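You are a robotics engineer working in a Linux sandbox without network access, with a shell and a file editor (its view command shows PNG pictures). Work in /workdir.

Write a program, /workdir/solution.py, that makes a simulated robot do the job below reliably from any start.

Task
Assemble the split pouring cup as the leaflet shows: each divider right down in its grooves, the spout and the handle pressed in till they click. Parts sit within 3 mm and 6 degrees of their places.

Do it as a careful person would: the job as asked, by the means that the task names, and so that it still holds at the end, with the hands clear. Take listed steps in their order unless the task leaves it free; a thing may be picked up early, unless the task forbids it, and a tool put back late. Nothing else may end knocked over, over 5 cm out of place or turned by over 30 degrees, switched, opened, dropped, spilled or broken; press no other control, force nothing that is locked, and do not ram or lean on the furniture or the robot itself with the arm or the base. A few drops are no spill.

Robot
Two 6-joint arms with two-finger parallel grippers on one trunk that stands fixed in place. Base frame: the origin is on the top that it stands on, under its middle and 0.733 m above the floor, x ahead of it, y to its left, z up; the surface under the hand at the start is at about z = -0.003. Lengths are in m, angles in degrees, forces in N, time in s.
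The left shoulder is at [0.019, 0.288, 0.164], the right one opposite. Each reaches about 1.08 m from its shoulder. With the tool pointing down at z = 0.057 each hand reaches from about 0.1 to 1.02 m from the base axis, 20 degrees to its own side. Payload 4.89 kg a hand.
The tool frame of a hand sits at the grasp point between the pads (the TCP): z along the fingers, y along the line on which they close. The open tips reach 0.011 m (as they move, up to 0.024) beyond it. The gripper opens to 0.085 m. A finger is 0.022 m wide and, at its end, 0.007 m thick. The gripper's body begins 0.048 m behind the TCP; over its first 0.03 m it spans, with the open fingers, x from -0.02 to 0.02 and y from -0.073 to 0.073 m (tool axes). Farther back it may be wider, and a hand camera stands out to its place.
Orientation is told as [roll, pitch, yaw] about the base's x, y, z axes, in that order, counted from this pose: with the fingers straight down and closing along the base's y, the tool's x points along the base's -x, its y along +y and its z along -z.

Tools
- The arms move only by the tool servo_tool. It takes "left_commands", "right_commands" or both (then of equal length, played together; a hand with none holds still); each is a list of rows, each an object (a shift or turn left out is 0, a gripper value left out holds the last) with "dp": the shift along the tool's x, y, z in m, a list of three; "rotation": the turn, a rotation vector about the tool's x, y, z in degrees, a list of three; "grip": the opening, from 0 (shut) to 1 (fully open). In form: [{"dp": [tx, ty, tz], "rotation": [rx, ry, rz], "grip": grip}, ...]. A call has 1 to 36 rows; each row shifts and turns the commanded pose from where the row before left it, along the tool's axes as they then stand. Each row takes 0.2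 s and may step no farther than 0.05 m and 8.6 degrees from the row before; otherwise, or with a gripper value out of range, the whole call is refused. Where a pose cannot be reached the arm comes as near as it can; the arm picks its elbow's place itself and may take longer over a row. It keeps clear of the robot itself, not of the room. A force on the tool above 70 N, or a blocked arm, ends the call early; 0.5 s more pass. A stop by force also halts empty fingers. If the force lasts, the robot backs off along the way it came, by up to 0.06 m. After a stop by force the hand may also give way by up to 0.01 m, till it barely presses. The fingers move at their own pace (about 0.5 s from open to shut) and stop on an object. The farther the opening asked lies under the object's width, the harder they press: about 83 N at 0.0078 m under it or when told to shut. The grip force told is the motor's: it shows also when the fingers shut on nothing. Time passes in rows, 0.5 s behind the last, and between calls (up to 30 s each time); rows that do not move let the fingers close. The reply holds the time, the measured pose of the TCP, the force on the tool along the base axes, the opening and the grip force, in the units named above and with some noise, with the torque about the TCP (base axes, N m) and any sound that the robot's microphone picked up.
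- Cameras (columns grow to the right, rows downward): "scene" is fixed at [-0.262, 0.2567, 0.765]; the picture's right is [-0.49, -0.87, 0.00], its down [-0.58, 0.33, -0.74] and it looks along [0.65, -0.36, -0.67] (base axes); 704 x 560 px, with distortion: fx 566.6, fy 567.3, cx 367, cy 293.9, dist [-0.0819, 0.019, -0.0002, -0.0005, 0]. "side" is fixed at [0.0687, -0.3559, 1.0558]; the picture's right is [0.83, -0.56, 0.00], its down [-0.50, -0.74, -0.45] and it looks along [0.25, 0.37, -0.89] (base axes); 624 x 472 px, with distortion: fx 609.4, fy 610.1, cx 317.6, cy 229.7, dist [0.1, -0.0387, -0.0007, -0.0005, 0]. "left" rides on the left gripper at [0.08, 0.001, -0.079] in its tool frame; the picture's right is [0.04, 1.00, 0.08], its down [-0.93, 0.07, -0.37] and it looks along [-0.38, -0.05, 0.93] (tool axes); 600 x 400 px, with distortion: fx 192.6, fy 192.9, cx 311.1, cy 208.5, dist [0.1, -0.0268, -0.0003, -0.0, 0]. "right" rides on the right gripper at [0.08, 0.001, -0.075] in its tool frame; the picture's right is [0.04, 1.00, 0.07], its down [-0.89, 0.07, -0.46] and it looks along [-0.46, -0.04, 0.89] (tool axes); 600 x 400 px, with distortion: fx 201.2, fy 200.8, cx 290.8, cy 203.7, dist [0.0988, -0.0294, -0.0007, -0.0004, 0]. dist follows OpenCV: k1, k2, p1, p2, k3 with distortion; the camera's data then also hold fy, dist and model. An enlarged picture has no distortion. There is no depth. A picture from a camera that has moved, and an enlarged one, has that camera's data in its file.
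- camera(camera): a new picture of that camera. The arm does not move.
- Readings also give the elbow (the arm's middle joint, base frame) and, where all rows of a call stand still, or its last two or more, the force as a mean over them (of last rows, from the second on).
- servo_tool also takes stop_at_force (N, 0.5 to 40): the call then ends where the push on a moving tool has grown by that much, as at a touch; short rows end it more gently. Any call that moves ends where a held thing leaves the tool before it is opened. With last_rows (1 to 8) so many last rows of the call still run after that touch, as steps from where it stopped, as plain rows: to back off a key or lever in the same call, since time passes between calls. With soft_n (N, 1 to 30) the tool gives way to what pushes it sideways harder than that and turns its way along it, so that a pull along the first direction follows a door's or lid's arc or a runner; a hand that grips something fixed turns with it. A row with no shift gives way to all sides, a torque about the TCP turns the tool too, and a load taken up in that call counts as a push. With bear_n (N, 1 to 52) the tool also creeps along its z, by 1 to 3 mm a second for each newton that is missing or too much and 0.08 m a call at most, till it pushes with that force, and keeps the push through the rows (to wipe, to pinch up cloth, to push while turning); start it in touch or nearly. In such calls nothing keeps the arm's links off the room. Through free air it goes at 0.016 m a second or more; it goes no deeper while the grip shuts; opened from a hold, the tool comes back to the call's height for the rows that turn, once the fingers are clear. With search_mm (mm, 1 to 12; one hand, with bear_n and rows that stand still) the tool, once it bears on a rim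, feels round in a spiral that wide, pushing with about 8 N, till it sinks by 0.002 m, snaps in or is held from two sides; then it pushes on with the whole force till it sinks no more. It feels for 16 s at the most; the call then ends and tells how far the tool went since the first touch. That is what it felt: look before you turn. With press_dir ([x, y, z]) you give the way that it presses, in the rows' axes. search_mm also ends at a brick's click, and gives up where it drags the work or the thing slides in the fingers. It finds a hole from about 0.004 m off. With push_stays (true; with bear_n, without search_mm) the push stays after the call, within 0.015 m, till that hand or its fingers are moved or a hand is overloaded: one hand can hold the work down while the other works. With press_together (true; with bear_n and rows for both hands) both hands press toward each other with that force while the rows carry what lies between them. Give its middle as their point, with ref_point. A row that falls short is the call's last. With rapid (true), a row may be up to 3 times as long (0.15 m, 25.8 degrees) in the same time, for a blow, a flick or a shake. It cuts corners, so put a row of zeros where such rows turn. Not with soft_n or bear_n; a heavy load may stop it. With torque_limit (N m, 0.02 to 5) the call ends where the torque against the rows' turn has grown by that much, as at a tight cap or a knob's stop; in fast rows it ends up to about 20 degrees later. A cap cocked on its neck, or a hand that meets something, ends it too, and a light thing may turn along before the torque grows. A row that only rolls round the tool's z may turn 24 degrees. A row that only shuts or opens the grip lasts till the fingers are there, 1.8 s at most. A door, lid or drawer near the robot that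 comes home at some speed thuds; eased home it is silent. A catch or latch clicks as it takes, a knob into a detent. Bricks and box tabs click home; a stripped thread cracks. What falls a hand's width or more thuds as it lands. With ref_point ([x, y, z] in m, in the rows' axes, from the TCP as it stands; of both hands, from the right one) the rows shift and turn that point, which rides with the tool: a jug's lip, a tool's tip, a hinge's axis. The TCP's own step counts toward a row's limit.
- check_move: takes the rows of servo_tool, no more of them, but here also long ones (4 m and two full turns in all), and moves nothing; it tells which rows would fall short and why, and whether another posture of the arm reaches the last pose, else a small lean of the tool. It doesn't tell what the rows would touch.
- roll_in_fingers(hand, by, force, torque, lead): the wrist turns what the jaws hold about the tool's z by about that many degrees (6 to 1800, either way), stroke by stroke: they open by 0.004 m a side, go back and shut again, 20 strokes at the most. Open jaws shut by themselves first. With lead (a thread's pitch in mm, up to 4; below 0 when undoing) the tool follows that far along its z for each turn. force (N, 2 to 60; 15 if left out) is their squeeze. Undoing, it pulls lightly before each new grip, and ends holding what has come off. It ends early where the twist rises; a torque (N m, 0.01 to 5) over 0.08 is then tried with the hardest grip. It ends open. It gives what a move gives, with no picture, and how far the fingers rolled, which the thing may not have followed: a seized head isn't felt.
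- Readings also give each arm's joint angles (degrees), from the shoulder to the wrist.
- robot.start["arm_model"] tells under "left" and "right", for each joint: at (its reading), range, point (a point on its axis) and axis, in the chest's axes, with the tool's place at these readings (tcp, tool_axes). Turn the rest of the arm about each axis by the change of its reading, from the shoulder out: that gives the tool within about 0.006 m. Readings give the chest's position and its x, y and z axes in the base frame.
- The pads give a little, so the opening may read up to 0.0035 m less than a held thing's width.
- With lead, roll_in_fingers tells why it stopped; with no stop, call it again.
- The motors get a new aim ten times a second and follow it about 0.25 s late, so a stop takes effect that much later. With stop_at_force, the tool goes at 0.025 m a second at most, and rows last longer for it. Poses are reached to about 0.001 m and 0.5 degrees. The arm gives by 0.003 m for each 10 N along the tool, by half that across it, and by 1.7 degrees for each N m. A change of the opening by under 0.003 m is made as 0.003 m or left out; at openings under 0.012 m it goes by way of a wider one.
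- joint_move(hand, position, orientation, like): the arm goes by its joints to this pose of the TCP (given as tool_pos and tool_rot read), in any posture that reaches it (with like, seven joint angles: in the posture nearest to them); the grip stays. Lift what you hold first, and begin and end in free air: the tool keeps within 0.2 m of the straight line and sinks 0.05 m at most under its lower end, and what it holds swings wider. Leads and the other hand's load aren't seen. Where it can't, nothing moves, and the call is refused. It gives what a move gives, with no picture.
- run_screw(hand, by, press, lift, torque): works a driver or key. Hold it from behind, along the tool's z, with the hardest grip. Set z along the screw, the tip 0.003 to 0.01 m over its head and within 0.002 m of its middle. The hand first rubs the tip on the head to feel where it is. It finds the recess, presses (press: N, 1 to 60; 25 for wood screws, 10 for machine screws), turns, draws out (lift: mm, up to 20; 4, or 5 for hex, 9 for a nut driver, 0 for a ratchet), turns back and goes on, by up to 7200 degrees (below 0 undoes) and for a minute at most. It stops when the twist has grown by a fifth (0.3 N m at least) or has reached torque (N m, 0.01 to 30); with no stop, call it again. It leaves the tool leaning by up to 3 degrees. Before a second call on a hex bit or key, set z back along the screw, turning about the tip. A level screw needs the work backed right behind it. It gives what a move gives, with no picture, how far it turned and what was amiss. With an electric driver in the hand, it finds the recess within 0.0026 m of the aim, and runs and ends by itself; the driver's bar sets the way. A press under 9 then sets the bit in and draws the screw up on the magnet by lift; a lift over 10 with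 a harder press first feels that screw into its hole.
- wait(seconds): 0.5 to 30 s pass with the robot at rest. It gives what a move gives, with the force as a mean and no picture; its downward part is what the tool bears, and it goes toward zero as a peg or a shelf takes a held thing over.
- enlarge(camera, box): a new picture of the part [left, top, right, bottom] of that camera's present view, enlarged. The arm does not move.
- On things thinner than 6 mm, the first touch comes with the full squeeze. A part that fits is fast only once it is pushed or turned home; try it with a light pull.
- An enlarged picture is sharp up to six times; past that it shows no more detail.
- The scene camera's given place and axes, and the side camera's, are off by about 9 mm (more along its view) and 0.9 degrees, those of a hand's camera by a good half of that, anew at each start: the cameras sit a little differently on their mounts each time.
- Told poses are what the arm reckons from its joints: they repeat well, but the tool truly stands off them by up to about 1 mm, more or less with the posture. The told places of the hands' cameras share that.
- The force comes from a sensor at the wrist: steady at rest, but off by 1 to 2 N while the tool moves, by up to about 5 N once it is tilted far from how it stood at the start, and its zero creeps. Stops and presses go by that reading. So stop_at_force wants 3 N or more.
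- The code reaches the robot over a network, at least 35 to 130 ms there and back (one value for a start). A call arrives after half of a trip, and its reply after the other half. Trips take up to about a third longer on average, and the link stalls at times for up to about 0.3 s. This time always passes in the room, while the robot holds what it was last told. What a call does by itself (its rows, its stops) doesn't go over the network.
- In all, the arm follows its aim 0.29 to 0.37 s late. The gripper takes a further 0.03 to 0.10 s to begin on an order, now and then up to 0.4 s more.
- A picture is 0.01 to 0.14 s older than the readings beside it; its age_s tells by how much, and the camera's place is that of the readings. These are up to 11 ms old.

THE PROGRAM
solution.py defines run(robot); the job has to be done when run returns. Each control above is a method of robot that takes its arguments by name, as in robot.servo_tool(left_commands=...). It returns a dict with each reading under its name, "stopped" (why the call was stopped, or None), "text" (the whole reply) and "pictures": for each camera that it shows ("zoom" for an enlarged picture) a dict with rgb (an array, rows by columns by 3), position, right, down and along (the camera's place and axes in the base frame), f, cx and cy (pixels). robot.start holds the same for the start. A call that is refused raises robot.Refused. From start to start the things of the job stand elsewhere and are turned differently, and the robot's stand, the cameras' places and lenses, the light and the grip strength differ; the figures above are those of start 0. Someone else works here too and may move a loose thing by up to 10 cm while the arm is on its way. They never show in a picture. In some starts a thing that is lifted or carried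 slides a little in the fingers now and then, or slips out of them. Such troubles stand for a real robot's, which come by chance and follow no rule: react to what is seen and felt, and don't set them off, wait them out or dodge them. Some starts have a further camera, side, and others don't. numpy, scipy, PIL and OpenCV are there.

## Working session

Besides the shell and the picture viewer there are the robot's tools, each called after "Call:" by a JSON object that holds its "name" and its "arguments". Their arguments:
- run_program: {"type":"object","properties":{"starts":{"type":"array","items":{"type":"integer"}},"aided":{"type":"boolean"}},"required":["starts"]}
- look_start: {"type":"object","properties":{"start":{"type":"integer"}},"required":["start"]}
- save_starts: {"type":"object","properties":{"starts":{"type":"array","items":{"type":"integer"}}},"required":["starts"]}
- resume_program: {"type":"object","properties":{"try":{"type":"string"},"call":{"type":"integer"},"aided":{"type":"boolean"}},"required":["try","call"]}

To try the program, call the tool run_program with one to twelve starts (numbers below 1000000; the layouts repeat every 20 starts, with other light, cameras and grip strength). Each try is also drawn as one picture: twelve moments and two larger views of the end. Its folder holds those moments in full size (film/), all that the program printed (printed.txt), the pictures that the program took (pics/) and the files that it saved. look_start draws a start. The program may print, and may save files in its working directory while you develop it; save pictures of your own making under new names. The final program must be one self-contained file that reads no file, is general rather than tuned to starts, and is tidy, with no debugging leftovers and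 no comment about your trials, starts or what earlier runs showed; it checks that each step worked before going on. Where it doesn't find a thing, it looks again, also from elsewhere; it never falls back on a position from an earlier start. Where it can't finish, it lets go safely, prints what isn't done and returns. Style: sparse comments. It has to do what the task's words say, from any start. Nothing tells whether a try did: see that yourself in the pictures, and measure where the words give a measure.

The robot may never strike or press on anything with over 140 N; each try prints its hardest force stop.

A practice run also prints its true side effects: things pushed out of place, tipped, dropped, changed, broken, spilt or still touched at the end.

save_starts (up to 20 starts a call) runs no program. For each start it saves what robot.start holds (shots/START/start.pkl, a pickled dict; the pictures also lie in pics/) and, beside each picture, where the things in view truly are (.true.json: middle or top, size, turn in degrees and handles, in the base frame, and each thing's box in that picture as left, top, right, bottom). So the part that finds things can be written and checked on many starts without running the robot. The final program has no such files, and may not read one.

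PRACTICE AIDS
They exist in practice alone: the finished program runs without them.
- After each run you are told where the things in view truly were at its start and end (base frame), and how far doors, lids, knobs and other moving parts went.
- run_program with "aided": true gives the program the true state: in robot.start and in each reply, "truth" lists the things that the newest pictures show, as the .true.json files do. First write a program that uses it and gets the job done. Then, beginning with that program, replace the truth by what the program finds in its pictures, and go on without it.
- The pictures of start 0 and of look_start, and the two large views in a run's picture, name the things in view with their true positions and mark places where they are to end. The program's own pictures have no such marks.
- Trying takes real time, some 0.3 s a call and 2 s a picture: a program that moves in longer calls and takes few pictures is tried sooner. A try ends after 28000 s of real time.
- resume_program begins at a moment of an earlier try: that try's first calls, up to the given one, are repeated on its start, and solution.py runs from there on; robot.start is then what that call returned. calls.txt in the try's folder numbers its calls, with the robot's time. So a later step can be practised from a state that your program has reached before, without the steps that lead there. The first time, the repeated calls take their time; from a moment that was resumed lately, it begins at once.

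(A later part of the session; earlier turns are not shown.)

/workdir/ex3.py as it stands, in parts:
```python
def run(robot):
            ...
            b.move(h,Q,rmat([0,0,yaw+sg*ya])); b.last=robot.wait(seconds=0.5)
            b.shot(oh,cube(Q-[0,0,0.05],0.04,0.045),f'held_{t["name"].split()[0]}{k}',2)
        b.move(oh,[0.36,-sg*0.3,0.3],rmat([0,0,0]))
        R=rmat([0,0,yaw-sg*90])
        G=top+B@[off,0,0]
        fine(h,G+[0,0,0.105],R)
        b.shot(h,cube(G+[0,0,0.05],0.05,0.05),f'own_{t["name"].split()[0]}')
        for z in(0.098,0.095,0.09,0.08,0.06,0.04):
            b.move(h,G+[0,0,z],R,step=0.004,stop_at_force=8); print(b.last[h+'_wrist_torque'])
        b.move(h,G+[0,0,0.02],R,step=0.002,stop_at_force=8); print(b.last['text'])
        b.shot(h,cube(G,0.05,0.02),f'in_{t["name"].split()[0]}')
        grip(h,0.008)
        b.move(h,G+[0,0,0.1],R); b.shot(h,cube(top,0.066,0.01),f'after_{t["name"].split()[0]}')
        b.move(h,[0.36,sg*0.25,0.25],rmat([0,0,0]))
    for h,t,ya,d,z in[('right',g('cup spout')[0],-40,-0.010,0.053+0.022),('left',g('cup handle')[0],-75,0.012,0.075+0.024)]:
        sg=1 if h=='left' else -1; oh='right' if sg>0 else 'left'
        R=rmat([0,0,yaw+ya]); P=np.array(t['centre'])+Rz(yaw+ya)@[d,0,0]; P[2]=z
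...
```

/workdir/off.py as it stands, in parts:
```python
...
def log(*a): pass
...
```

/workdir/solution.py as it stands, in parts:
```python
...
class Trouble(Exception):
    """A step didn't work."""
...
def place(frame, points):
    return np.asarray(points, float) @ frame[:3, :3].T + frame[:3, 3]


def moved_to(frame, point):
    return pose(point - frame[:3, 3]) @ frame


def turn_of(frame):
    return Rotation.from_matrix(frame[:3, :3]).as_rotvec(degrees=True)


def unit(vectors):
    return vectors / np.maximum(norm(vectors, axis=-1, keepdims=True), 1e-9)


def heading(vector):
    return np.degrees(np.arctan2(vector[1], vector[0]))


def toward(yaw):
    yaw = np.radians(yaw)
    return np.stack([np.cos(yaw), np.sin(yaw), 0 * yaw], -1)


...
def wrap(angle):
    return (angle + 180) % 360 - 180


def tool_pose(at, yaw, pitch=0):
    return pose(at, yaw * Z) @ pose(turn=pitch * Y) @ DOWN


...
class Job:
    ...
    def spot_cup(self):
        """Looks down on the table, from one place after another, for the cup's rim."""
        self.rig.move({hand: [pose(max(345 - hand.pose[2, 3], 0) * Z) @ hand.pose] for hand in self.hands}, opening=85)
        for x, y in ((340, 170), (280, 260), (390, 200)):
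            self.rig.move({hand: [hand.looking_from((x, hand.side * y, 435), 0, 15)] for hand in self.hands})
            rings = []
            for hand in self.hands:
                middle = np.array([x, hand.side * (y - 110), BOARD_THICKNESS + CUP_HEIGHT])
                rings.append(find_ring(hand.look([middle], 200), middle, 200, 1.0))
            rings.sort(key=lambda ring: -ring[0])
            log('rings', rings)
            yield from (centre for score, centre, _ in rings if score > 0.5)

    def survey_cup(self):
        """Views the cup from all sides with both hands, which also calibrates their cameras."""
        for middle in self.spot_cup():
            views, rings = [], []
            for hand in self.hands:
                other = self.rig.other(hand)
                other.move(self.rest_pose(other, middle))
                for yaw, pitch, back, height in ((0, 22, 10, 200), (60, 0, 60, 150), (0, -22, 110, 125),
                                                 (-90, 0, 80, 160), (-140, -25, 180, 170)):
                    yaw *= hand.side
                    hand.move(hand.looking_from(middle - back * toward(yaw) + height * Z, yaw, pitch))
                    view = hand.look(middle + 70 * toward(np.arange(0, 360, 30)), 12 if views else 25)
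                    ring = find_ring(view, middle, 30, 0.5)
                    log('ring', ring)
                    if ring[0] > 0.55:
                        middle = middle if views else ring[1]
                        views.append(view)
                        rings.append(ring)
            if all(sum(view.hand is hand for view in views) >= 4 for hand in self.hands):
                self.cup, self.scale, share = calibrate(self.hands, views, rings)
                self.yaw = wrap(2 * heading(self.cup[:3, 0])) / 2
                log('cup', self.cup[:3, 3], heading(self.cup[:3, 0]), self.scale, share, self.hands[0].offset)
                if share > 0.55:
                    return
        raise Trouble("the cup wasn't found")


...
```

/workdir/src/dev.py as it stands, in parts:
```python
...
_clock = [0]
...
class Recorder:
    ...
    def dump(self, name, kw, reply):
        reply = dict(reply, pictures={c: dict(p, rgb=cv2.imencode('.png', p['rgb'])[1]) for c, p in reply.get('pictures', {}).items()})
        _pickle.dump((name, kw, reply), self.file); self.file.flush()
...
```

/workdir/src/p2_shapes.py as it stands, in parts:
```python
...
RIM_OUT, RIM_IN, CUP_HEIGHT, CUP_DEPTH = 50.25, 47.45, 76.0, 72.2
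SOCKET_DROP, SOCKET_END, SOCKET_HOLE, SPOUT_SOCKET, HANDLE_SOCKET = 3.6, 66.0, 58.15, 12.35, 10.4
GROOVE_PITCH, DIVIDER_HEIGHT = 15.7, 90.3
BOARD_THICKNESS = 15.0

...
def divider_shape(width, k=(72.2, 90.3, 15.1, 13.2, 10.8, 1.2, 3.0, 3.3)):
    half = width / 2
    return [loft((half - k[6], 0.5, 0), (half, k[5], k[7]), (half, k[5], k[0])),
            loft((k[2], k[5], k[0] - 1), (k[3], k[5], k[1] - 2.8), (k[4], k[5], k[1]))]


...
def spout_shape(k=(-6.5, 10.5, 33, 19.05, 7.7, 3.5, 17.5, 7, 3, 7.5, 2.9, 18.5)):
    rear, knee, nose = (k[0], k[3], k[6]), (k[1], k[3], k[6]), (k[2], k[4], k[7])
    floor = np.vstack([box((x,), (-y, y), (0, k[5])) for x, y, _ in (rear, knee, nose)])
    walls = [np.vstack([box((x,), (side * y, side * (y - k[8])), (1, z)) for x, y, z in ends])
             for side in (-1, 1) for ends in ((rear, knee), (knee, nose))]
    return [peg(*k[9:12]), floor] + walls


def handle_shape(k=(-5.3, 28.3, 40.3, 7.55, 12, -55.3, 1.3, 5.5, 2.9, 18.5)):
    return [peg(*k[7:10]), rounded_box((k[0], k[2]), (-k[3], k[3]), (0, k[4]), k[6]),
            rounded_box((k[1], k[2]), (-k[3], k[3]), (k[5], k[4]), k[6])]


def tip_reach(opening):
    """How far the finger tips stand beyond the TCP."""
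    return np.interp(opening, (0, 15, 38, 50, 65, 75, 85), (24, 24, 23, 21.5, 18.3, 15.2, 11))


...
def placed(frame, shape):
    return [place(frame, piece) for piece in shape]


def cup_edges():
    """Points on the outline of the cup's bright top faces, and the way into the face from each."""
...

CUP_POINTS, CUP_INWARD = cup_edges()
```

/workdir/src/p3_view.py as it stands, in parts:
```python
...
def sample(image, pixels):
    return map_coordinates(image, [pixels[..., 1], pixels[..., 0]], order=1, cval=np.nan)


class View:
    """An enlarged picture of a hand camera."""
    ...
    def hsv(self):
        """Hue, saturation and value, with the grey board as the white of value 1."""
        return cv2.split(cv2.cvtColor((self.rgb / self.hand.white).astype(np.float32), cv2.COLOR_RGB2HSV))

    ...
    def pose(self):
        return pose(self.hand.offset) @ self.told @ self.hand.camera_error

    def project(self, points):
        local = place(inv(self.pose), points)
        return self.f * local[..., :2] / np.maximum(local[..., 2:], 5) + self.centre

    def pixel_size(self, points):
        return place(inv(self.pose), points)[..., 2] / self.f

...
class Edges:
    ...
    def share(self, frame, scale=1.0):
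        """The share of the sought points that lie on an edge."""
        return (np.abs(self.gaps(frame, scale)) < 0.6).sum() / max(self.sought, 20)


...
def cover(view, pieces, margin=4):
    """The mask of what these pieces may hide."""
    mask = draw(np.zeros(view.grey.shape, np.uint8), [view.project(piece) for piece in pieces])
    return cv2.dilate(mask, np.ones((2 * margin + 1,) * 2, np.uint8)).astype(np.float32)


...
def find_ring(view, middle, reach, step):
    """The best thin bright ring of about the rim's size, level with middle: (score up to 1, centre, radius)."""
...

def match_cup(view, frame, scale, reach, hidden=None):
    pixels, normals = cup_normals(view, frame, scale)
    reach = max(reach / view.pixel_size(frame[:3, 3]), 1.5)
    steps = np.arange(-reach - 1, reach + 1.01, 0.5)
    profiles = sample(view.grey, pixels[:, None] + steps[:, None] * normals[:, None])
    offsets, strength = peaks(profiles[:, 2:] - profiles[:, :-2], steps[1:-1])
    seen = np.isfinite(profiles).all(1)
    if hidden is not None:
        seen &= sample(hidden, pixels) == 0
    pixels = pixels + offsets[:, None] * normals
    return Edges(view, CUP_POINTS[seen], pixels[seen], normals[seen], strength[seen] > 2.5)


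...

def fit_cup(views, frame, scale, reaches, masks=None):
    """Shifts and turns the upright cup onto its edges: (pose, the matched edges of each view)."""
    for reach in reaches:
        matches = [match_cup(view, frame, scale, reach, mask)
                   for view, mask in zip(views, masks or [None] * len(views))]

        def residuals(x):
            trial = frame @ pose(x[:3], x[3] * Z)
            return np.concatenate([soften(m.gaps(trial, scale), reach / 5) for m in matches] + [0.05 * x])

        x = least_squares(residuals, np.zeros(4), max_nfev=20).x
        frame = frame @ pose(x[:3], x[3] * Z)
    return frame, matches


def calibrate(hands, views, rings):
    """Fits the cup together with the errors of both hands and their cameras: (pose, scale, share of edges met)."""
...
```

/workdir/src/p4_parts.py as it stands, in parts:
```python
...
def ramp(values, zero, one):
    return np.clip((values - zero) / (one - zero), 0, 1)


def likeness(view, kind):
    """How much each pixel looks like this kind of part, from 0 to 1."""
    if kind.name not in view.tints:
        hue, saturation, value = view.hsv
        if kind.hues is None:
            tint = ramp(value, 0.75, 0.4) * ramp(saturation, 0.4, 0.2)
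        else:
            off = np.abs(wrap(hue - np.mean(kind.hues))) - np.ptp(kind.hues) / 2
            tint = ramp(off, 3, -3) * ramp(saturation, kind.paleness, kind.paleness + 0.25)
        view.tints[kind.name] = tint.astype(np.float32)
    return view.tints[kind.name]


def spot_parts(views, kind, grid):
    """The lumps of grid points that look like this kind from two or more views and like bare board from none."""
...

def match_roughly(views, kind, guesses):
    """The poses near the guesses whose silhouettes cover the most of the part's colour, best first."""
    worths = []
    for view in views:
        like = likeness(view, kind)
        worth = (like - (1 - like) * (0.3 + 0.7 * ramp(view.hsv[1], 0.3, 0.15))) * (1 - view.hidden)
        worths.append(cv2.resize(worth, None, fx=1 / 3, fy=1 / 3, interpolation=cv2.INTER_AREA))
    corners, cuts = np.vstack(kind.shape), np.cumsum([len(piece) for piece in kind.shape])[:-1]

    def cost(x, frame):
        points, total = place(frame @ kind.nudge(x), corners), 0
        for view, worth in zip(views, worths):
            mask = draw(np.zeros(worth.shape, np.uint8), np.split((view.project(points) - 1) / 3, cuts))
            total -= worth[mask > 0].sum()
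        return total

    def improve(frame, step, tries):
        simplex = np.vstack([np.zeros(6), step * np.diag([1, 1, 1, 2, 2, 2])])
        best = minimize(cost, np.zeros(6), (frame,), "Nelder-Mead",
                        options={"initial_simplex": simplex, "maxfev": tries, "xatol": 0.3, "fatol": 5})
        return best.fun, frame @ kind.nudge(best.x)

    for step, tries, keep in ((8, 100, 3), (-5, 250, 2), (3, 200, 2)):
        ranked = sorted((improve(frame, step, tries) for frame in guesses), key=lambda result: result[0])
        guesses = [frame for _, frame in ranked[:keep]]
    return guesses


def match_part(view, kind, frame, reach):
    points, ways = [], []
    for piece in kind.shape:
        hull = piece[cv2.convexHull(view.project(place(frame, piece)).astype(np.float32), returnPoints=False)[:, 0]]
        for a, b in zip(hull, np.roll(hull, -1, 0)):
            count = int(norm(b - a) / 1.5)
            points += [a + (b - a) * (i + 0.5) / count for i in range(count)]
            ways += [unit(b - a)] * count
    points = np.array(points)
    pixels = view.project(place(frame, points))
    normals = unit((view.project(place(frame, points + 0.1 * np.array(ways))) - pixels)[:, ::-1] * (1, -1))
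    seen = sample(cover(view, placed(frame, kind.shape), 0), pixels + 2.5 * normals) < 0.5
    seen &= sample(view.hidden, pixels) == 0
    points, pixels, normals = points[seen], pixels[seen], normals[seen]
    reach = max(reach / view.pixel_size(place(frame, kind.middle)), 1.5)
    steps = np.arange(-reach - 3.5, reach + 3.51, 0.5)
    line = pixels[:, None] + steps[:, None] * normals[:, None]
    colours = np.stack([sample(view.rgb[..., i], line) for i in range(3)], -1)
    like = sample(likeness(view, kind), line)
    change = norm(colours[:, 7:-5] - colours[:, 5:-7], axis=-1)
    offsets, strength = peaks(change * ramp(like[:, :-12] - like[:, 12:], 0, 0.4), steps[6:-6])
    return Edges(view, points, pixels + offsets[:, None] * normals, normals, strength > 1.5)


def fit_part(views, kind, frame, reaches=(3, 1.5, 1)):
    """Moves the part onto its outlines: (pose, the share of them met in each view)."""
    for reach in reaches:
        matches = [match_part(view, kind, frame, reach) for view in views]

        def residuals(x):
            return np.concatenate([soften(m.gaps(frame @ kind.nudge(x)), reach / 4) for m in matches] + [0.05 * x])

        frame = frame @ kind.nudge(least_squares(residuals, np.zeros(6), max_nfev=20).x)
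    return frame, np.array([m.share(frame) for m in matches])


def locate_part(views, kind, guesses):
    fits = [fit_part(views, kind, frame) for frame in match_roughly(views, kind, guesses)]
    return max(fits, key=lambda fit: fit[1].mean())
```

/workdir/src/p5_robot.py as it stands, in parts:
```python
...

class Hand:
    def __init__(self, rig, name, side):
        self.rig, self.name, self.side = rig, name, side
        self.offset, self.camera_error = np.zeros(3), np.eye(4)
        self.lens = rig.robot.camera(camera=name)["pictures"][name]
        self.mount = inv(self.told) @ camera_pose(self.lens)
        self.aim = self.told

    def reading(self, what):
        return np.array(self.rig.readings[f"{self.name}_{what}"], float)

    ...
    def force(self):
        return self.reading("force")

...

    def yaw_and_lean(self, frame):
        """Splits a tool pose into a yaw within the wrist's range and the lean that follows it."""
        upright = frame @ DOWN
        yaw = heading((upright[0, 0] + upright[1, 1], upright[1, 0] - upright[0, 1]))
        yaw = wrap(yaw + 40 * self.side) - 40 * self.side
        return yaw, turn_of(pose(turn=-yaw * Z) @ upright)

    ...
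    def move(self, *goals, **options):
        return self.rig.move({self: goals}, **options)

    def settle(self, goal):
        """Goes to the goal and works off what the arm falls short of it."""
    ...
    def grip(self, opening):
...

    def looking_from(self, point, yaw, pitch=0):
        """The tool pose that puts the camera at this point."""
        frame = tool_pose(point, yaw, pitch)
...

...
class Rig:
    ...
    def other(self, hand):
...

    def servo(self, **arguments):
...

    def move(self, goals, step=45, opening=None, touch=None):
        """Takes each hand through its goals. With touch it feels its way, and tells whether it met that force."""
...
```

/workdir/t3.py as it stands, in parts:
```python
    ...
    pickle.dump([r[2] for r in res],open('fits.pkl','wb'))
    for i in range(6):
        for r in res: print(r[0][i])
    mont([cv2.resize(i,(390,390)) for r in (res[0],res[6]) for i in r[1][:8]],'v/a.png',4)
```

View /workdir/v/a.png

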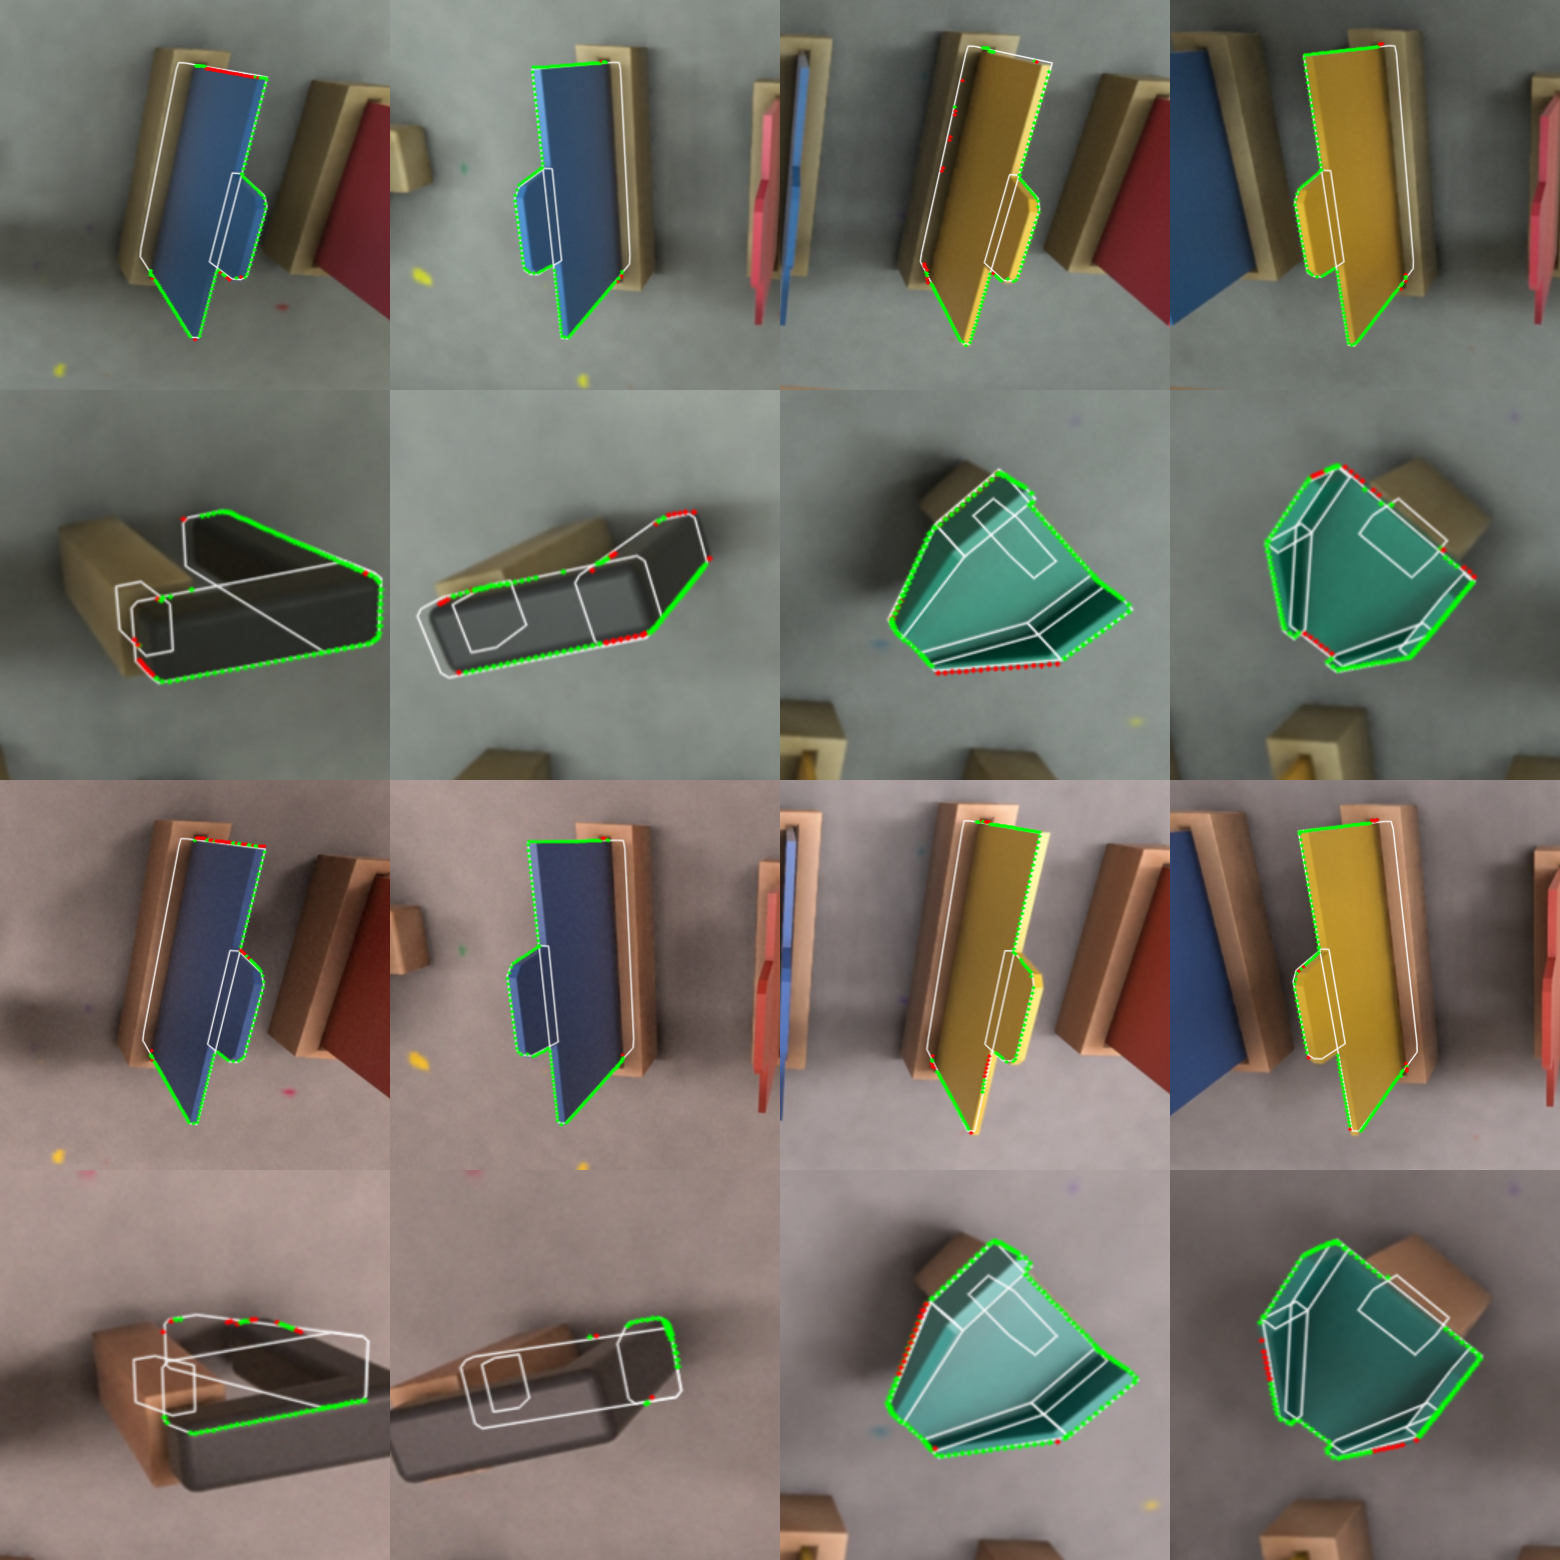

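```bash
cd /workdir && python3 - <<'E'
p='/workdir/src/p4_parts.py'; s=open(p).read()
s=s.replace("""            tint = ramp(value, 0.75, 0.4) * ramp(saturation, 0.4, 0.2)
""","""            tint = ramp(np.log(value + 0.05), 0.15, -1) * ramp(saturation, 0.4, 0.15)
""").replace("""            tint = ramp(off, 3, -3) * ramp(saturation, kind.paleness, kind.paleness + 0.25)
""","""            tint = ramp(off, 3, -3) * ramp(saturation * np.maximum(value, 1) ** 1.5 - kind.paleness, 0, 0.25)
""").replace("""        worth = (like - (1 - like) * (0.3 + 0.7 * ramp(view.hsv[1], 0.3, 0.15))) * (1 - view.hidden)
        worths.append(cv2.resize(worth, None,""","""        worth = like - (1 - like) * (0.3 + 0.7 * ramp(view.hsv[1], 0.3, 0.15))
        # Sharp outlines count extra: that tells a dark part from its shadow.
        worth += 10 * (like - cv2.GaussianBlur(like, (0, 0), 8)) * (kind.hues is None)
        worths.append(cv2.resize(worth * (1 - view.hidden), None,""").replace("""like[:, 12:], 0, 0.4)""","""like[:, 12:], 0, 0.3)""")
open(p,'w').write(s)
E
sed -i "s/Pool(4)/Pool(2)/; s/for i in range(6):/for i in (1,2,5):/; s/for i in r\[1\]\[:8\]/for i in r[1][2:6]/; s/(res\[0\],res\[6\])/(res[2],res[6],res[7])/" t3.py; OMP_NUM_THREADS=1 python3 t3.py
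```

```text
008_start0 wide d 0.4s [0.54 0.65] d[-0.2  0.1  0.2] r[ 1.8  0.2 -0.8]
008_start1 wide d 0.4s [0.61 0.64] d[-1.  -0.3  0.3] r[1.2 0.2 0.2]
008_start3 wide d 0.4s [0.4 0.7] d[-0.8  1.8  1.1] r[ 4.5  0.  -0.4]
008_start12 wide d 0.4s [0.47 0.68] d[-0.2  0.9  0.4] r[ 1.6  0.2 -0.3]
008_start16 wide d 0.3s [0.42 0.67] d[-0.   1.1 -0.1] r[ 4.6  0.1 -0.9]
008_start30 wide d 0.4s [0.63 0.62] d[ 0.3 -0.5  0.4] r[-1.4 -0.   0.5]
008_start57 wide d 0.3s [0.63 0.64] d[ 1.1 -0.  -0.8] r[ 1.5 -0.1  0.6]
007_start5 wide d 0.4s [0.5  0.79] d[ 0.3  1.2 -0.2] r[4.1 0.  0.2]
007_start18 wide d 0.4s [0.51 0.66] d[-0.1  1.7  0.8] r[ 4.5  0.6 -0.7]
008_start0 cup ha 0.4s [0.66 0.53] d[-1.1 -0.3  0.6] r[-0.6  3.5 -1.3]
008_start1 cup ha 0.4s [0.68 0.55] d[-0.7  0.9  0.3] r[-0.2  3.3 -0.5]
008_start3 cup ha 0.5s [0.65 0.43] d[-1.5  0.1  0.1] r[-0.2  2.9 -0.8]
008_start12 cup ha 0.5s [0.59 0.77] d[-0.3  0.1 -1.4] r[-0.2  3.3  0.2]
008_start16 cup ha 0.4s [0.67 0.55] d[-0.4 -0.2  0.5] r[-0.5  3.3 -1. ]
008_start30 cup ha 0.4s [0.72 0.8 ] d[-1.4 -0.1 -1.3] r[-0.3  3.6  0.7]
008_start57 cup ha 0.4s [0.73 0.77] d[-0.5 -0.8 -0.7] r[-0.1  3.4  0.7]
007_start5 cup ha 0.4s [0.71 0.76] d[-0.4 -0.  -2. ] r[-0.2  3.6  0.6]
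007_start18 cup ha 0.4s [0.7  0.76] d[-0.4 -0.7 -1.4] r[0.2 3.2 0.1]
008_start0 narrow 0.4s [0.54 0.69] d[ 0.5 -0.4 -0. ] r[ 1.5  0.2 -0.4]
008_start1 narrow 0.3s [0.57 0.67] d[-0.4  0.2  0.2] r[1.3 0.  0.2]
008_start3 narrow 0.3s [0.52 0.68] d[-0.2 -0.6  0.7] r[ 1.3  0.1 -0.4]
008_start12 narrow 0.4s [0.56 0.59] d[-0.4 -0.4 -0. ] r[-0.9  0.4 -0.1]
008_start16 narrow 0.3s [0.61 0.6 ] d[-0.2  0.  -0.1] r[ 0.8 -0.  -0.8]
008_start30 narrow 0.3s [0.68 0.64] d[0.2 0.2 0.2] r[-1.3 -0.2  0.5]
008_start57 narrow 0.4s [0.73 0.64] d[ 0.6  0.1 -0.7] r[ 1.8 -0.4  0.7]
007_start5 narrow 0.4s [0.74 0.32] d[ 1.3  1.3 -0.6] r[ 4.3 -1.6 -0.6]
007_start18 narrow 0.3s [0.66 0.65] d[ 0.5  0.  -0.5] r[ 1.4 -0.4 -0. ]
```

View /workdir/v/a.png

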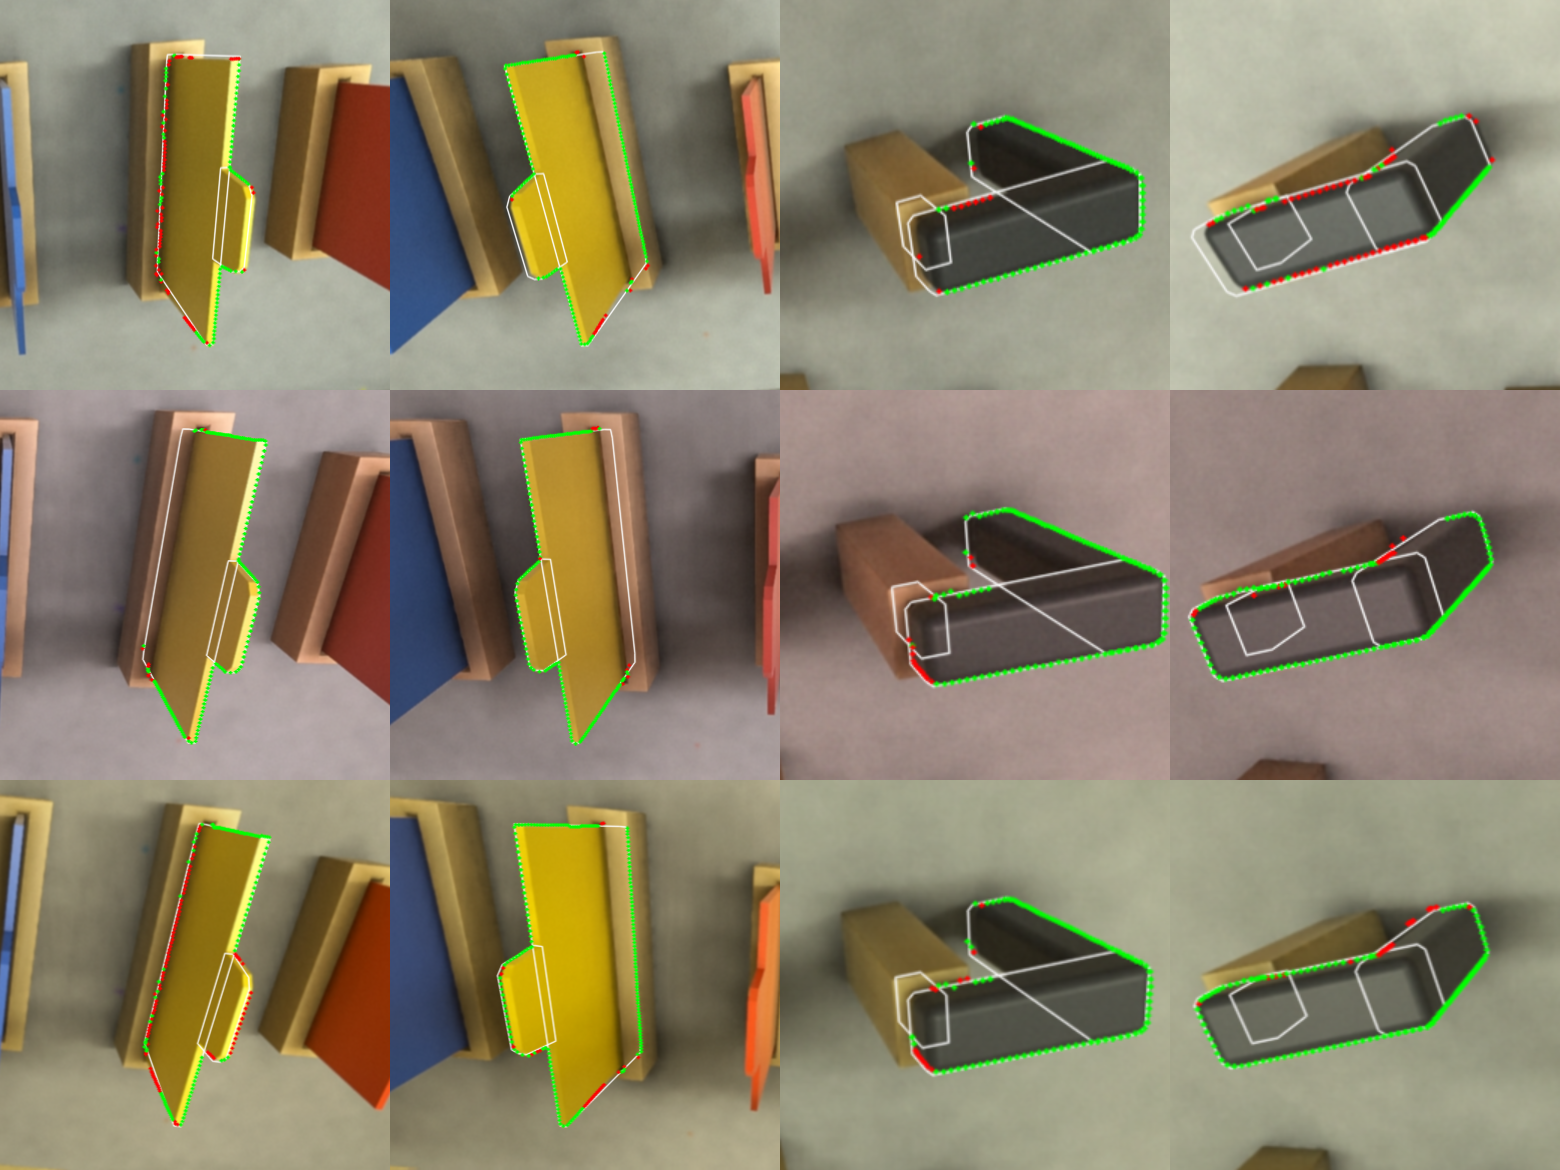

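```bash
cd /workdir && cp src/p6_job.py old_p6.py && cp src/p5_robot.py old_p5.py && python3 - <<'E'
p='/workdir/src/p4_parts.py'; s=open(p).read()
s=s.replace("def match_roughly(views, kind, guesses):","def match_roughly(views, kind, guesses, floor):")
s=s.replace("""        for view, worth in zip(views, worths):
""","""        points[:, 2] = np.maximum(points[:, 2], floor)
        for view, worth in zip(views, worths):
""")
s=s.replace("def match_part(view, kind, frame, reach):","def match_part(view, kind, frame, reach, floor):")
s=s.replace("    seen &= sample(view.hidden, pixels) == 0\n","    seen &= (sample(view.hidden, pixels) == 0) & (place(frame, points)[:, 2] > floor)\n")
s=s.replace('''def fit_part(views, kind, frame, reaches=(3, 1.5, 1)):
    """Moves the part onto its outlines: (pose, the share of them met in each view)."""
    for reach in reaches:
        matches = [match_part(view, kind, frame, reach) for view in views]''','''def fit_part(views, kind, frame, floor):
    """Moves the part onto its outlines above the floor: (pose, the share of them met in each view)."""
    for reach in (4, 2.5, 1.5, 1):
        matches = [match_part(view, kind, frame, reach, floor) for view in views]''')
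s=s.replace('''def locate_part(views, kind, guesses):
    fits = [fit_part(views, kind, frame) for frame in match_roughly(views, kind, guesses)]''','''def locate_part(views, kind, guesses, floor=-np.inf):
    fits = [fit_part(views, kind, frame, floor) for frame in match_roughly(views, kind, guesses, floor)]''')
open(p,'w').write(s)

p='/workdir/src/p3_view.py'; s=open(p).read()
s=s.replace("def match_cup(view, frame, scale, reach, hidden=None):","def match_cup(view, frame, scale, reach):")
s=s.replace("""    seen = np.isfinite(profiles).all(1)
    if hidden is not None:
        seen &= sample(hidden, pixels) == 0
""","""    seen = np.isfinite(profiles).all(1) & (sample(view.hidden, pixels) == 0)
""")
s=s.replace("def fit_cup(views, frame, scale, reaches, masks=None):","def fit_cup(views, frame, scale, reaches):")
s=s.replace("""        matches = [match_cup(view, frame, scale, reach, mask)
                   for view, mask in zip(views, masks or [None] * len(views))]
""","""        matches = [match_cup(view, frame, scale, reach) for view in views]
""")
open(p,'w').write(s)

p='/workdir/src/p2_shapes.py'; s=open(p).read()
s=s.replace("""def tip_reach(opening):""",'''class Kind:
    """A kind of part. It goes in along its -z and is gripped across its y, with the finger tips at pinch."""

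    def __init__(self, name, scale, shape, hues, paleness, pinch, thickness, depth):
        self.name, self.hues, self.paleness = name, hues, paleness
        self.shape = [scale * piece for piece in shape]
        self.corners = np.vstack(self.shape)
        self.middle = (self.corners.min(0) + self.corners.max(0)) / 2
        self.pinch, self.thickness, self.depth = scale * np.array(pinch), scale * thickness, scale * depth
        self.is_divider = "divider" in name

    def nudge(self, x):
        return pose(self.middle + x[:3], x[3:]) @ pose(-self.middle)


def leaflet_steps(scale):
    """The parts in the leaflet's order, each with its seat in the cup's frame."""
    steps = []
    for name, width, hues, paleness, grooves in (("wide", 94.3, (28, 75), 0.42, (0,)),
                                                 ("medium", 87.4, (200, 270), 0.08, (-1, 1)),
                                                 ("narrow", 67.4, (-35, 26), 0.38, (-2, 2))):
        kind = Kind(f"{name} divider", scale, divider_shape(width), hues, paleness, (0, 0, 78.5), 2.4, CUP_DEPTH)
        steps += [(kind, pose(scale * (groove * GROOVE_PITCH * X - CUP_DEPTH * Z), 90 * Z)) for groove in grooves]
    spout = Kind("spout", scale, spout_shape(), (120, 199), 0.08, (2, 0, 4), 38.1, PEG_LENGTH)
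    handle = Kind("handle", scale, handle_shape(), None, 0, (9, 0, 1.5), 15.2, PEG_LENGTH)
    return steps + [(kind, pose(scale * (side * SOCKET_HOLE * Y - SOCKET_DROP * Z), side * 90 * Z))
                    for kind, side in ((spout, -1), (handle, 1))]


def tip_reach(opening):''').replace("GROOVE_PITCH, DIVIDER_HEIGHT = 15.7, 90.3\nBOARD_THICKNESS = 15.0","GROOVE_PITCH, PEG_LENGTH, BOARD_THICKNESS, STAND_HEIGHT = 15.7, 18.5, 15.0, 28.0")
s=s.replace("""CUP_POINTS, CUP_INWARD = cup_edges()
""","""CUP_POINTS, CUP_INWARD = cup_edges()
CUP_BODY = np.vstack([RIM_OUT * toward(np.arange(0, 360, 15)) - drop * Z for drop in (0, CUP_HEIGHT)])
""")
open(p,'w').write(s)

p='/workdir/src/p5_robot.py'; s=open(p).read()
s=s.replace("""class Hand:
""","""UPPER_ARM, FOREARM, WRIST_ASIDE, WRIST_AHEAD, WRIST_TO_TCP = 425.0, 392.0, 133.3, 100.0, 242.4


class Hand:
""")
s=s.replace("""        self.offset, self.camera_error = np.zeros(3), np.eye(4)
""","""        self.offset, self.camera_error, self.white = np.zeros(3), np.eye(4), np.ones(3)
        self.base = 1000 * np.add(rig.robot.start["arm_model"][name]["point"][0], rig.readings["chest position"])
""")
s=s.replace('''    def yaw_and_lean(self, frame):''','''    def elbow(self, tool):
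        """Where the elbow stands from the arm's base at this tool pose; None if that is out of easy reach."""
        way = place(tool, -WRIST_TO_TCP * Z) - self.base
        ahead = toward(heading(way) + self.side * np.degrees(np.arcsin(min(WRIST_ASIDE / norm(way[:2]), 1))))
        way -= WRIST_AHEAD * unit(np.cross(tool[:3, 2], np.cross(Z, ahead)))
        span = np.hypot(way @ ahead, way[2])
        if not 230 < span < UPPER_ARM + FOREARM - 25:
            return None
        rise = np.arctan2(way[2], way @ ahead) + np.arccos(
            (UPPER_ARM ** 2 + span ** 2 - FOREARM ** 2) / (2 * UPPER_ARM * span))
        return UPPER_ARM * (np.cos(rise) * ahead + np.sin(rise) * Z)

    def yaw_and_lean(self, frame):''')
open(p,'w').write(s)
E
cat > src/p6_job.py <<'E'
# ---------------------------------------------------------------- the job

ELBOW_ROOM = 70.0


class Job:
    def __init__(self, robot):
        self.rig = Rig(robot)
        self.hands = self.rig.hands
        self.cup, self.board, self.scale, self.yaw = None, None, 1.0, 0.0
        self.seated = []

    # ------------------------------------------------------------ the cup

    def rest_pose(self, hand):
        if self.board is None:
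            return tool_pose((380, hand.side * 330, 350), 0)
        beside = place(inv(self.board), hand.base)[1] - hand.side * 60
        return tool_pose(place(self.board, (120, hand.side * max(hand.side * beside, 400), 400)), self.yaw)

    def rest(self, *hands):
        goals = {hand: [self.rest_pose(hand)] for hand in hands}
        if any(norm((way[0] - hand.pose)[:3, 3]) > 10 for hand, way in goals.items()):
            self.rig.move(goals)

    def spot_cup(self):
        """Looks down on the table, from one place after another, for the cup's rim."""
        self.rig.move({hand: [pose(max(345 - hand.pose[2, 3], 0) * Z) @ hand.pose] for hand in self.hands}, opening=85)
        for x, y in ((340, 170), (280, 260), (390, 200)):
            self.rig.move({hand: [hand.looking_from((x, hand.side * y, 435), 0, 15)] for hand in self.hands})
            rings = []
            for hand in self.hands:
                middle = np.array([x, hand.side * (y - 110), BOARD_THICKNESS + CUP_HEIGHT])
                rings.append(find_ring(hand.look([middle], 200), middle, 200, 1.0))
            rings.sort(key=lambda ring: -ring[0])
            yield from (centre for score, centre, _ in rings if score > 0.5)

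    def survey_cup(self):
        """Views the cup from all sides with both hands, which also calibrates their cameras."""
        for middle in self.spot_cup():
            views, rings = [], []
            for hand in self.hands:
                self.rest(self.rig.other(hand))
                for yaw, pitch, back, height in ((0, 22, 10, 200), (60, 0, 60, 150), (0, -22, 110, 125),
                                                 (-90, 0, 80, 160), (-140, -25, 180, 170)):
                    yaw *= hand.side
                    hand.move(hand.looking_from(middle - back * toward(yaw) + height * Z, yaw, pitch))
                    view = hand.look(middle + 70 * toward(np.arange(0, 360, 30)), 12 if views else 25)
                    ring = find_ring(view, middle, 30, 0.5)
                    if ring[0] > 0.55:
                        middle = middle if views else ring[1]
                        views.append(view)
                        rings.append(ring)
            if all(sum(view.hand is hand for view in views) >= 4 for hand in self.hands):
                self.cup, self.scale, share = calibrate(self.hands, views, rings)
                log('cup', self.cup[:3, 3], heading(self.cup[:3, 0]), self.scale, share, self.hands[0].offset)
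                if share > 0.55:
                    return self.take_bearings(views)
        raise Trouble("the cup wasn't found")

    def take_bearings(self, views):
        self.yaw = wrap(2 * heading(self.cup[:3, 0])) / 2
        self.board = pose(self.cup[:3, 3] - self.scale * CUP_HEIGHT * Z, self.yaw * Z)
        ring = place(self.board, 100 * toward(np.arange(0, 360, 3)))
        for hand in self.hands:
            colours = [view.colours(view.project(ring)) for view in views if view.hand is hand]
            hand.white = np.nanmedian(np.vstack(colours), 0)
        dev_state(self)

    def look(self, hand, points, margin):
        """A view in which the fingers and the seated parts are marked as hiding what is behind them."""
        view = hand.look(points, margin)
        pieces = self.hands[0].fingers + self.hands[1].fingers
        pieces += [piece for kind, seat in self.seated for piece in placed(self.cup @ seat, kind.shape)]
        view.hidden = cover(view, pieces, 6)
        return view

    # ------------------------------------------------------------ finding and taking a part

    def scan(self):
        views = []
        for places in ((350, -70), (210, -210), (70, -350)):
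            self.rig.move({hand: [hand.looking_from(place(self.board, (-10, y, 385)), self.yaw, 15)]
                           for hand, y in zip(self.hands, places)}, opening=85)
            views += [self.look(hand, None, 0) for hand in self.hands]
        for view in views:
            view.hidden = np.maximum(view.hidden, cover(view, [place(self.cup, self.scale * CUP_BODY)], 2))
        return views

    def close_ups(self, hand, middle):
        return [hand.looking_from(middle + self.board[:3, :3] @ (-35, hand.side * y, 185), self.yaw) for y in (-100, 100)]

    def hand_for(self, middle):
        """The nearer hand, unless its elbow would swing out past its base, where a wall may stand."""
        def overhang(hand):
            tools = self.close_ups(hand, middle) + [tool_pose(middle + rise * Z, self.yaw) for rise in (30, 180)]
            elbows = [hand.elbow(tool) for tool in tools]
            if any(elbow is None for elbow in elbows):
                return np.inf
            return max(ELBOW_ROOM, *(hand.side * elbow @ self.board[:3, 1] for elbow in elbows))

        log('overhang', [overhang(hand) for hand in self.hands])
        return min(sorted(self.hands, key=lambda hand: -hand.side * place(inv(self.board), middle)[1]), key=overhang)

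    def find(self, kind):
        """(The hand for the part, the part's pose)."""
        axes = np.arange(-190, 130, 4), np.arange(-420, 420, 4), np.arange(1, 96, 4)
        grid = place(self.board, np.stack(np.meshgrid(*axes, indexing="ij"), -1))
        for again in range(2):
            if again or not self.overview:
                self.overview, self.emptied = self.scan(), []
            for lump in spot_parts(self.overview, kind, grid)[:4]:
                middle = lump.mean(0)
                if any(norm((middle - point)[:2]) < 40 for point in self.emptied):
                    continue
                log('lump', kind.name, len(lump), place(inv(self.board), middle))
                hand = self.hand_for(middle)
                self.rest(self.rig.other(hand))
                views = []
                for tool in self.close_ups(hand, middle):
                    hand.move(tool, opening=85)
                    views.append(self.look(hand, [middle], 75))
                yaws = range(0, 180, 30) if kind.is_divider else range(0, 360, 45)
                guesses = [pose(middle, (self.yaw + yaw) * Z) @ pose(-kind.middle) for yaw in yaws]
                frame, shares = locate_part(views, kind, guesses, self.board[2, 3] + STAND_HEIGHT)
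                dev_fit('find', views, kind, frame, shares, self.board)
                if shares.mean() > 0.45:
                    self.emptied.append(middle)
                    return hand, frame
        raise Trouble(f"no {kind.name} was found")

    def take(self, hand, kind, frame, seat):
        """Lifts the part: (its pose in the tool's frame, its seat the way round that suits the wrist)."""
        def strain(option):
            tool, goal = option
            return max(abs(hand.yaw_and_lean(each)[0] + 40 * hand.side)
                       for each in (tool, self.cup @ goal @ inv(frame) @ tool))

        at = place(frame, kind.pinch) + tip_reach(kind.thickness) * Z
        tools = [tool_pose(at, heading(frame[:3, 0]) + half) for half in (0, 180)]
        tool, seat = min(itertools.product(tools, [seat, seat @ pose(turn=180 * Z * kind.is_divider)]), key=strain)
        hand.move(moved_to(tool, np.append(at[:2], hand.pose[2, 3])), pose(28 * Z) @ tool, opening=kind.thickness + 24)
        view = self.look(hand, place(frame, kind.corners), 10)
        dev_fit('pre', [view], kind, frame, match_part(view, kind, frame, 1.5, self.board[2, 3] + STAND_HEIGHT).share(frame), self.board)
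        if hand.move(tool, step=4, touch=6):
            raise Trouble("the fingers met something on their way down")
        hand.grip(0)
        log('gripped', hand.opening, hand.force)
        if abs(hand.opening - kind.thickness) > 1.2 + kind.thickness / 15:
            raise Trouble("the grip missed")
        held = inv(hand.pose) @ frame
        if hand.move(pose(25 * Z) @ tool, step=5, touch=15):
            raise Trouble("the part sticks in its stand")
        hand.move(self.carrying(tool, kind, held))
        log('lifted', hand.opening, hand.force)
        return held, seat

    def carrying(self, tool, kind, held):
        """The tool pose raised till the part clears all that stands on the board."""
        return pose((self.cup[2, 3] + 38 - place(tool @ held, kind.corners)[:, 2].min()) * Z) @ tool

    # ------------------------------------------------------------ putting it in

    def watch(self, watcher, points):
        """Two slanting views of the points and of the cup, whose pose is taken anew from them."""
        yaws = [self.yaw - watcher.side * yaw for yaw in (95, 145)]
        yaws.sort(key=lambda yaw: abs(yaw - watcher.yaw_and_lean(watcher.pose)[0]))
        views = []
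        for yaw in yaws:
            watcher.move(watcher.looking_from(points.mean(0) - 245 * toward(yaw) + 200 * Z, yaw, -25), opening=85)
            views.append(self.look(watcher, np.vstack([points, place(self.cup, CUP_POINTS)]), 12))
        return views

    def refit_cup(self, views, pieces):
        for view in views:
            view.hidden = np.maximum(view.hidden, cover(view, pieces, 6))
        cup, matches = fit_cup(views, self.cup, self.scale, (2.2, 1.5, 0.8))
        shares = [m.share(cup, self.scale) for m in matches]
        log('cup moved', (inv(self.cup) @ cup)[:3, 3], turn_of(inv(self.cup) @ cup)[2], np.array(shares))
        if min(shares) > 0.5:
            self.cup = cup

    def measure(self, hand, kind, held):
        views = self.watch(self.rig.other(hand), place(hand.pose @ held, kind.corners))
        frame, shares = locate_part(views, kind, [hand.pose @ held])
        dev_fit('held', views, kind, frame, shares, hand.pose @ held)
        self.refit_cup(views, placed(frame, kind.shape))
        if shares.min() < 0.4:
            raise Trouble("the part isn't seen in the hand")
        return inv(hand.pose) @ frame

    def put_in(self, hand, kind, held, seat):
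        def tool(rise):
            return self.cup @ pose(rise * Z) @ seat @ inv(held)

        hand.move(self.carrying(tool(0), kind, held))
        for gap in (8, 3):
            held = self.measure(hand, kind, held)
            hand.settle(tool(kind.depth + gap))
        touched = hand.move(tool(-3), step=2.5 if kind.is_divider else 1.2, touch=5)
        rise = (hand.pose - tool(0))[2, 3]
        log('down', touched, rise, hand.force, hand.reading('wrist_torque'))
        if not kind.is_divider:
            dev_press(self, hand, tool)
        hand.grip(kind.thickness + (5 if kind.is_divider else 14))
        log('released', hand.opening, hand.force)
        hand.move(pose(25 * Z) @ hand.pose, step=8)
        hand.move(pose(90 * Z) @ hand.pose)
        views = self.watch(self.rig.other(hand), place(self.cup @ seat, kind.corners))
        frame, shares = fit_part(views, kind, self.cup @ seat, self.cup[2, 3] - 3)
        dev_fit('seated', views, kind, frame, shares, self.cup @ seat)
        self.refit_cup(views, placed(frame, kind.shape))
        self.seated.append((kind, seat))

    def assemble(self):
        self.survey_cup()
        self.overview = []
        for kind, seat in leaflet_steps(self.scale):
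            hand, frame = self.find(kind)
            held, seat = self.take(hand, kind, frame, seat)
            self.put_in(hand, kind, held, seat)
        self.rest(*self.hands)


E
cat >> src/dev.py <<'E'
_fits = []
def _hand(h): return dict(offset=h.offset, camera_error=h.camera_error, mount=h.mount, name=h.name, side=h.side, white=h.white)
def dev_state(job):
    _pickle.dump(dict(cup=job.cup, scale=job.scale, yaw=job.yaw, board=job.board, hands={h.name: _hand(h) for h in job.hands}), open('cal.pkl', 'wb'))
def dev_fit(tag, views, kind, frame, shares, ref):
    e = inv(ref) @ frame
    log(tag, kind.name, views[0].hand.name, np.array(shares), 'd', (place(e, kind.middle) - (0 if tag in ('find', 'pre') else kind.middle)).round(1), 'r', turn_of(e).round(1))
    _fits.append(dict(tag=tag, name=kind.name, frame=frame, ref=ref, shares=shares, calls=[v.call for v in views], hidden=[np.packbits(v.hidden > 0) for v in views]))
    _pickle.dump(_fits, open('fits.pkl', 'wb'))
_view_init = View.__init__
def _init(self, *a):
    _view_init(self, *a); self.call = _clock[0]
View.__init__ = _init
E
cat > ex6.py <<'E'
def dev_press(job, hand, tool):
    for i in range(16):
        hand.rig.servo(**{hand.name+'_commands': [{'dp':[0,0,0.001]},{},{}]})
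        log('  push', (hand.pose - tool(0))[2, 3], hand.force, hand.reading('wrist_torque'))
        if abs(hand.force[2]) > 45 or 'click' in hand.rig.readings['text']: break
    job.rig.other(hand).look(place(job.cup, CUP_BODY), 30)
    hand.aim = hand.told
    hand.move(hand.pose)
    log('  eased', (hand.pose - tool(0))[2, 3], hand.force)
def run(robot):
    job=Job(Recorder(robot))
    try: job.assemble()
    except Trouble as t: print('trouble',t)
E
cat > mk.sh <<'E'
#!/bin/bash
cd /workdir; cat src/p[1-9]_*.py src/dev.py ${1:-src/devrun.py} > solution.py; python3 -m py_compile solution.py
E
chmod +x mk.sh
python3 - <<'E'
p='/workdir/src/p3_view.py'; s=open(p).read()
s=s.replace('''    def pixel_size(self, points):''','''    def colours(self, pixels):
        return np.stack([sample(self.rgb[..., i], pixels) for i in range(3)], -1)

    def pixel_size(self, points):''')
open(p,'w').write(s)
p='/workdir/src/p4_parts.py'; s=open(p).read()
s=s.replace('''    colours = np.stack([sample(view.rgb[..., i], line) for i in range(3)], -1)
    like = sample(likeness(view, kind), line)
''','''    colours, like = view.colours(line), sample(likeness(view, kind), line)
''')
open(p,'w').write(s)
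E
./mk.sh ex6.py
```

```text
(no output)
```

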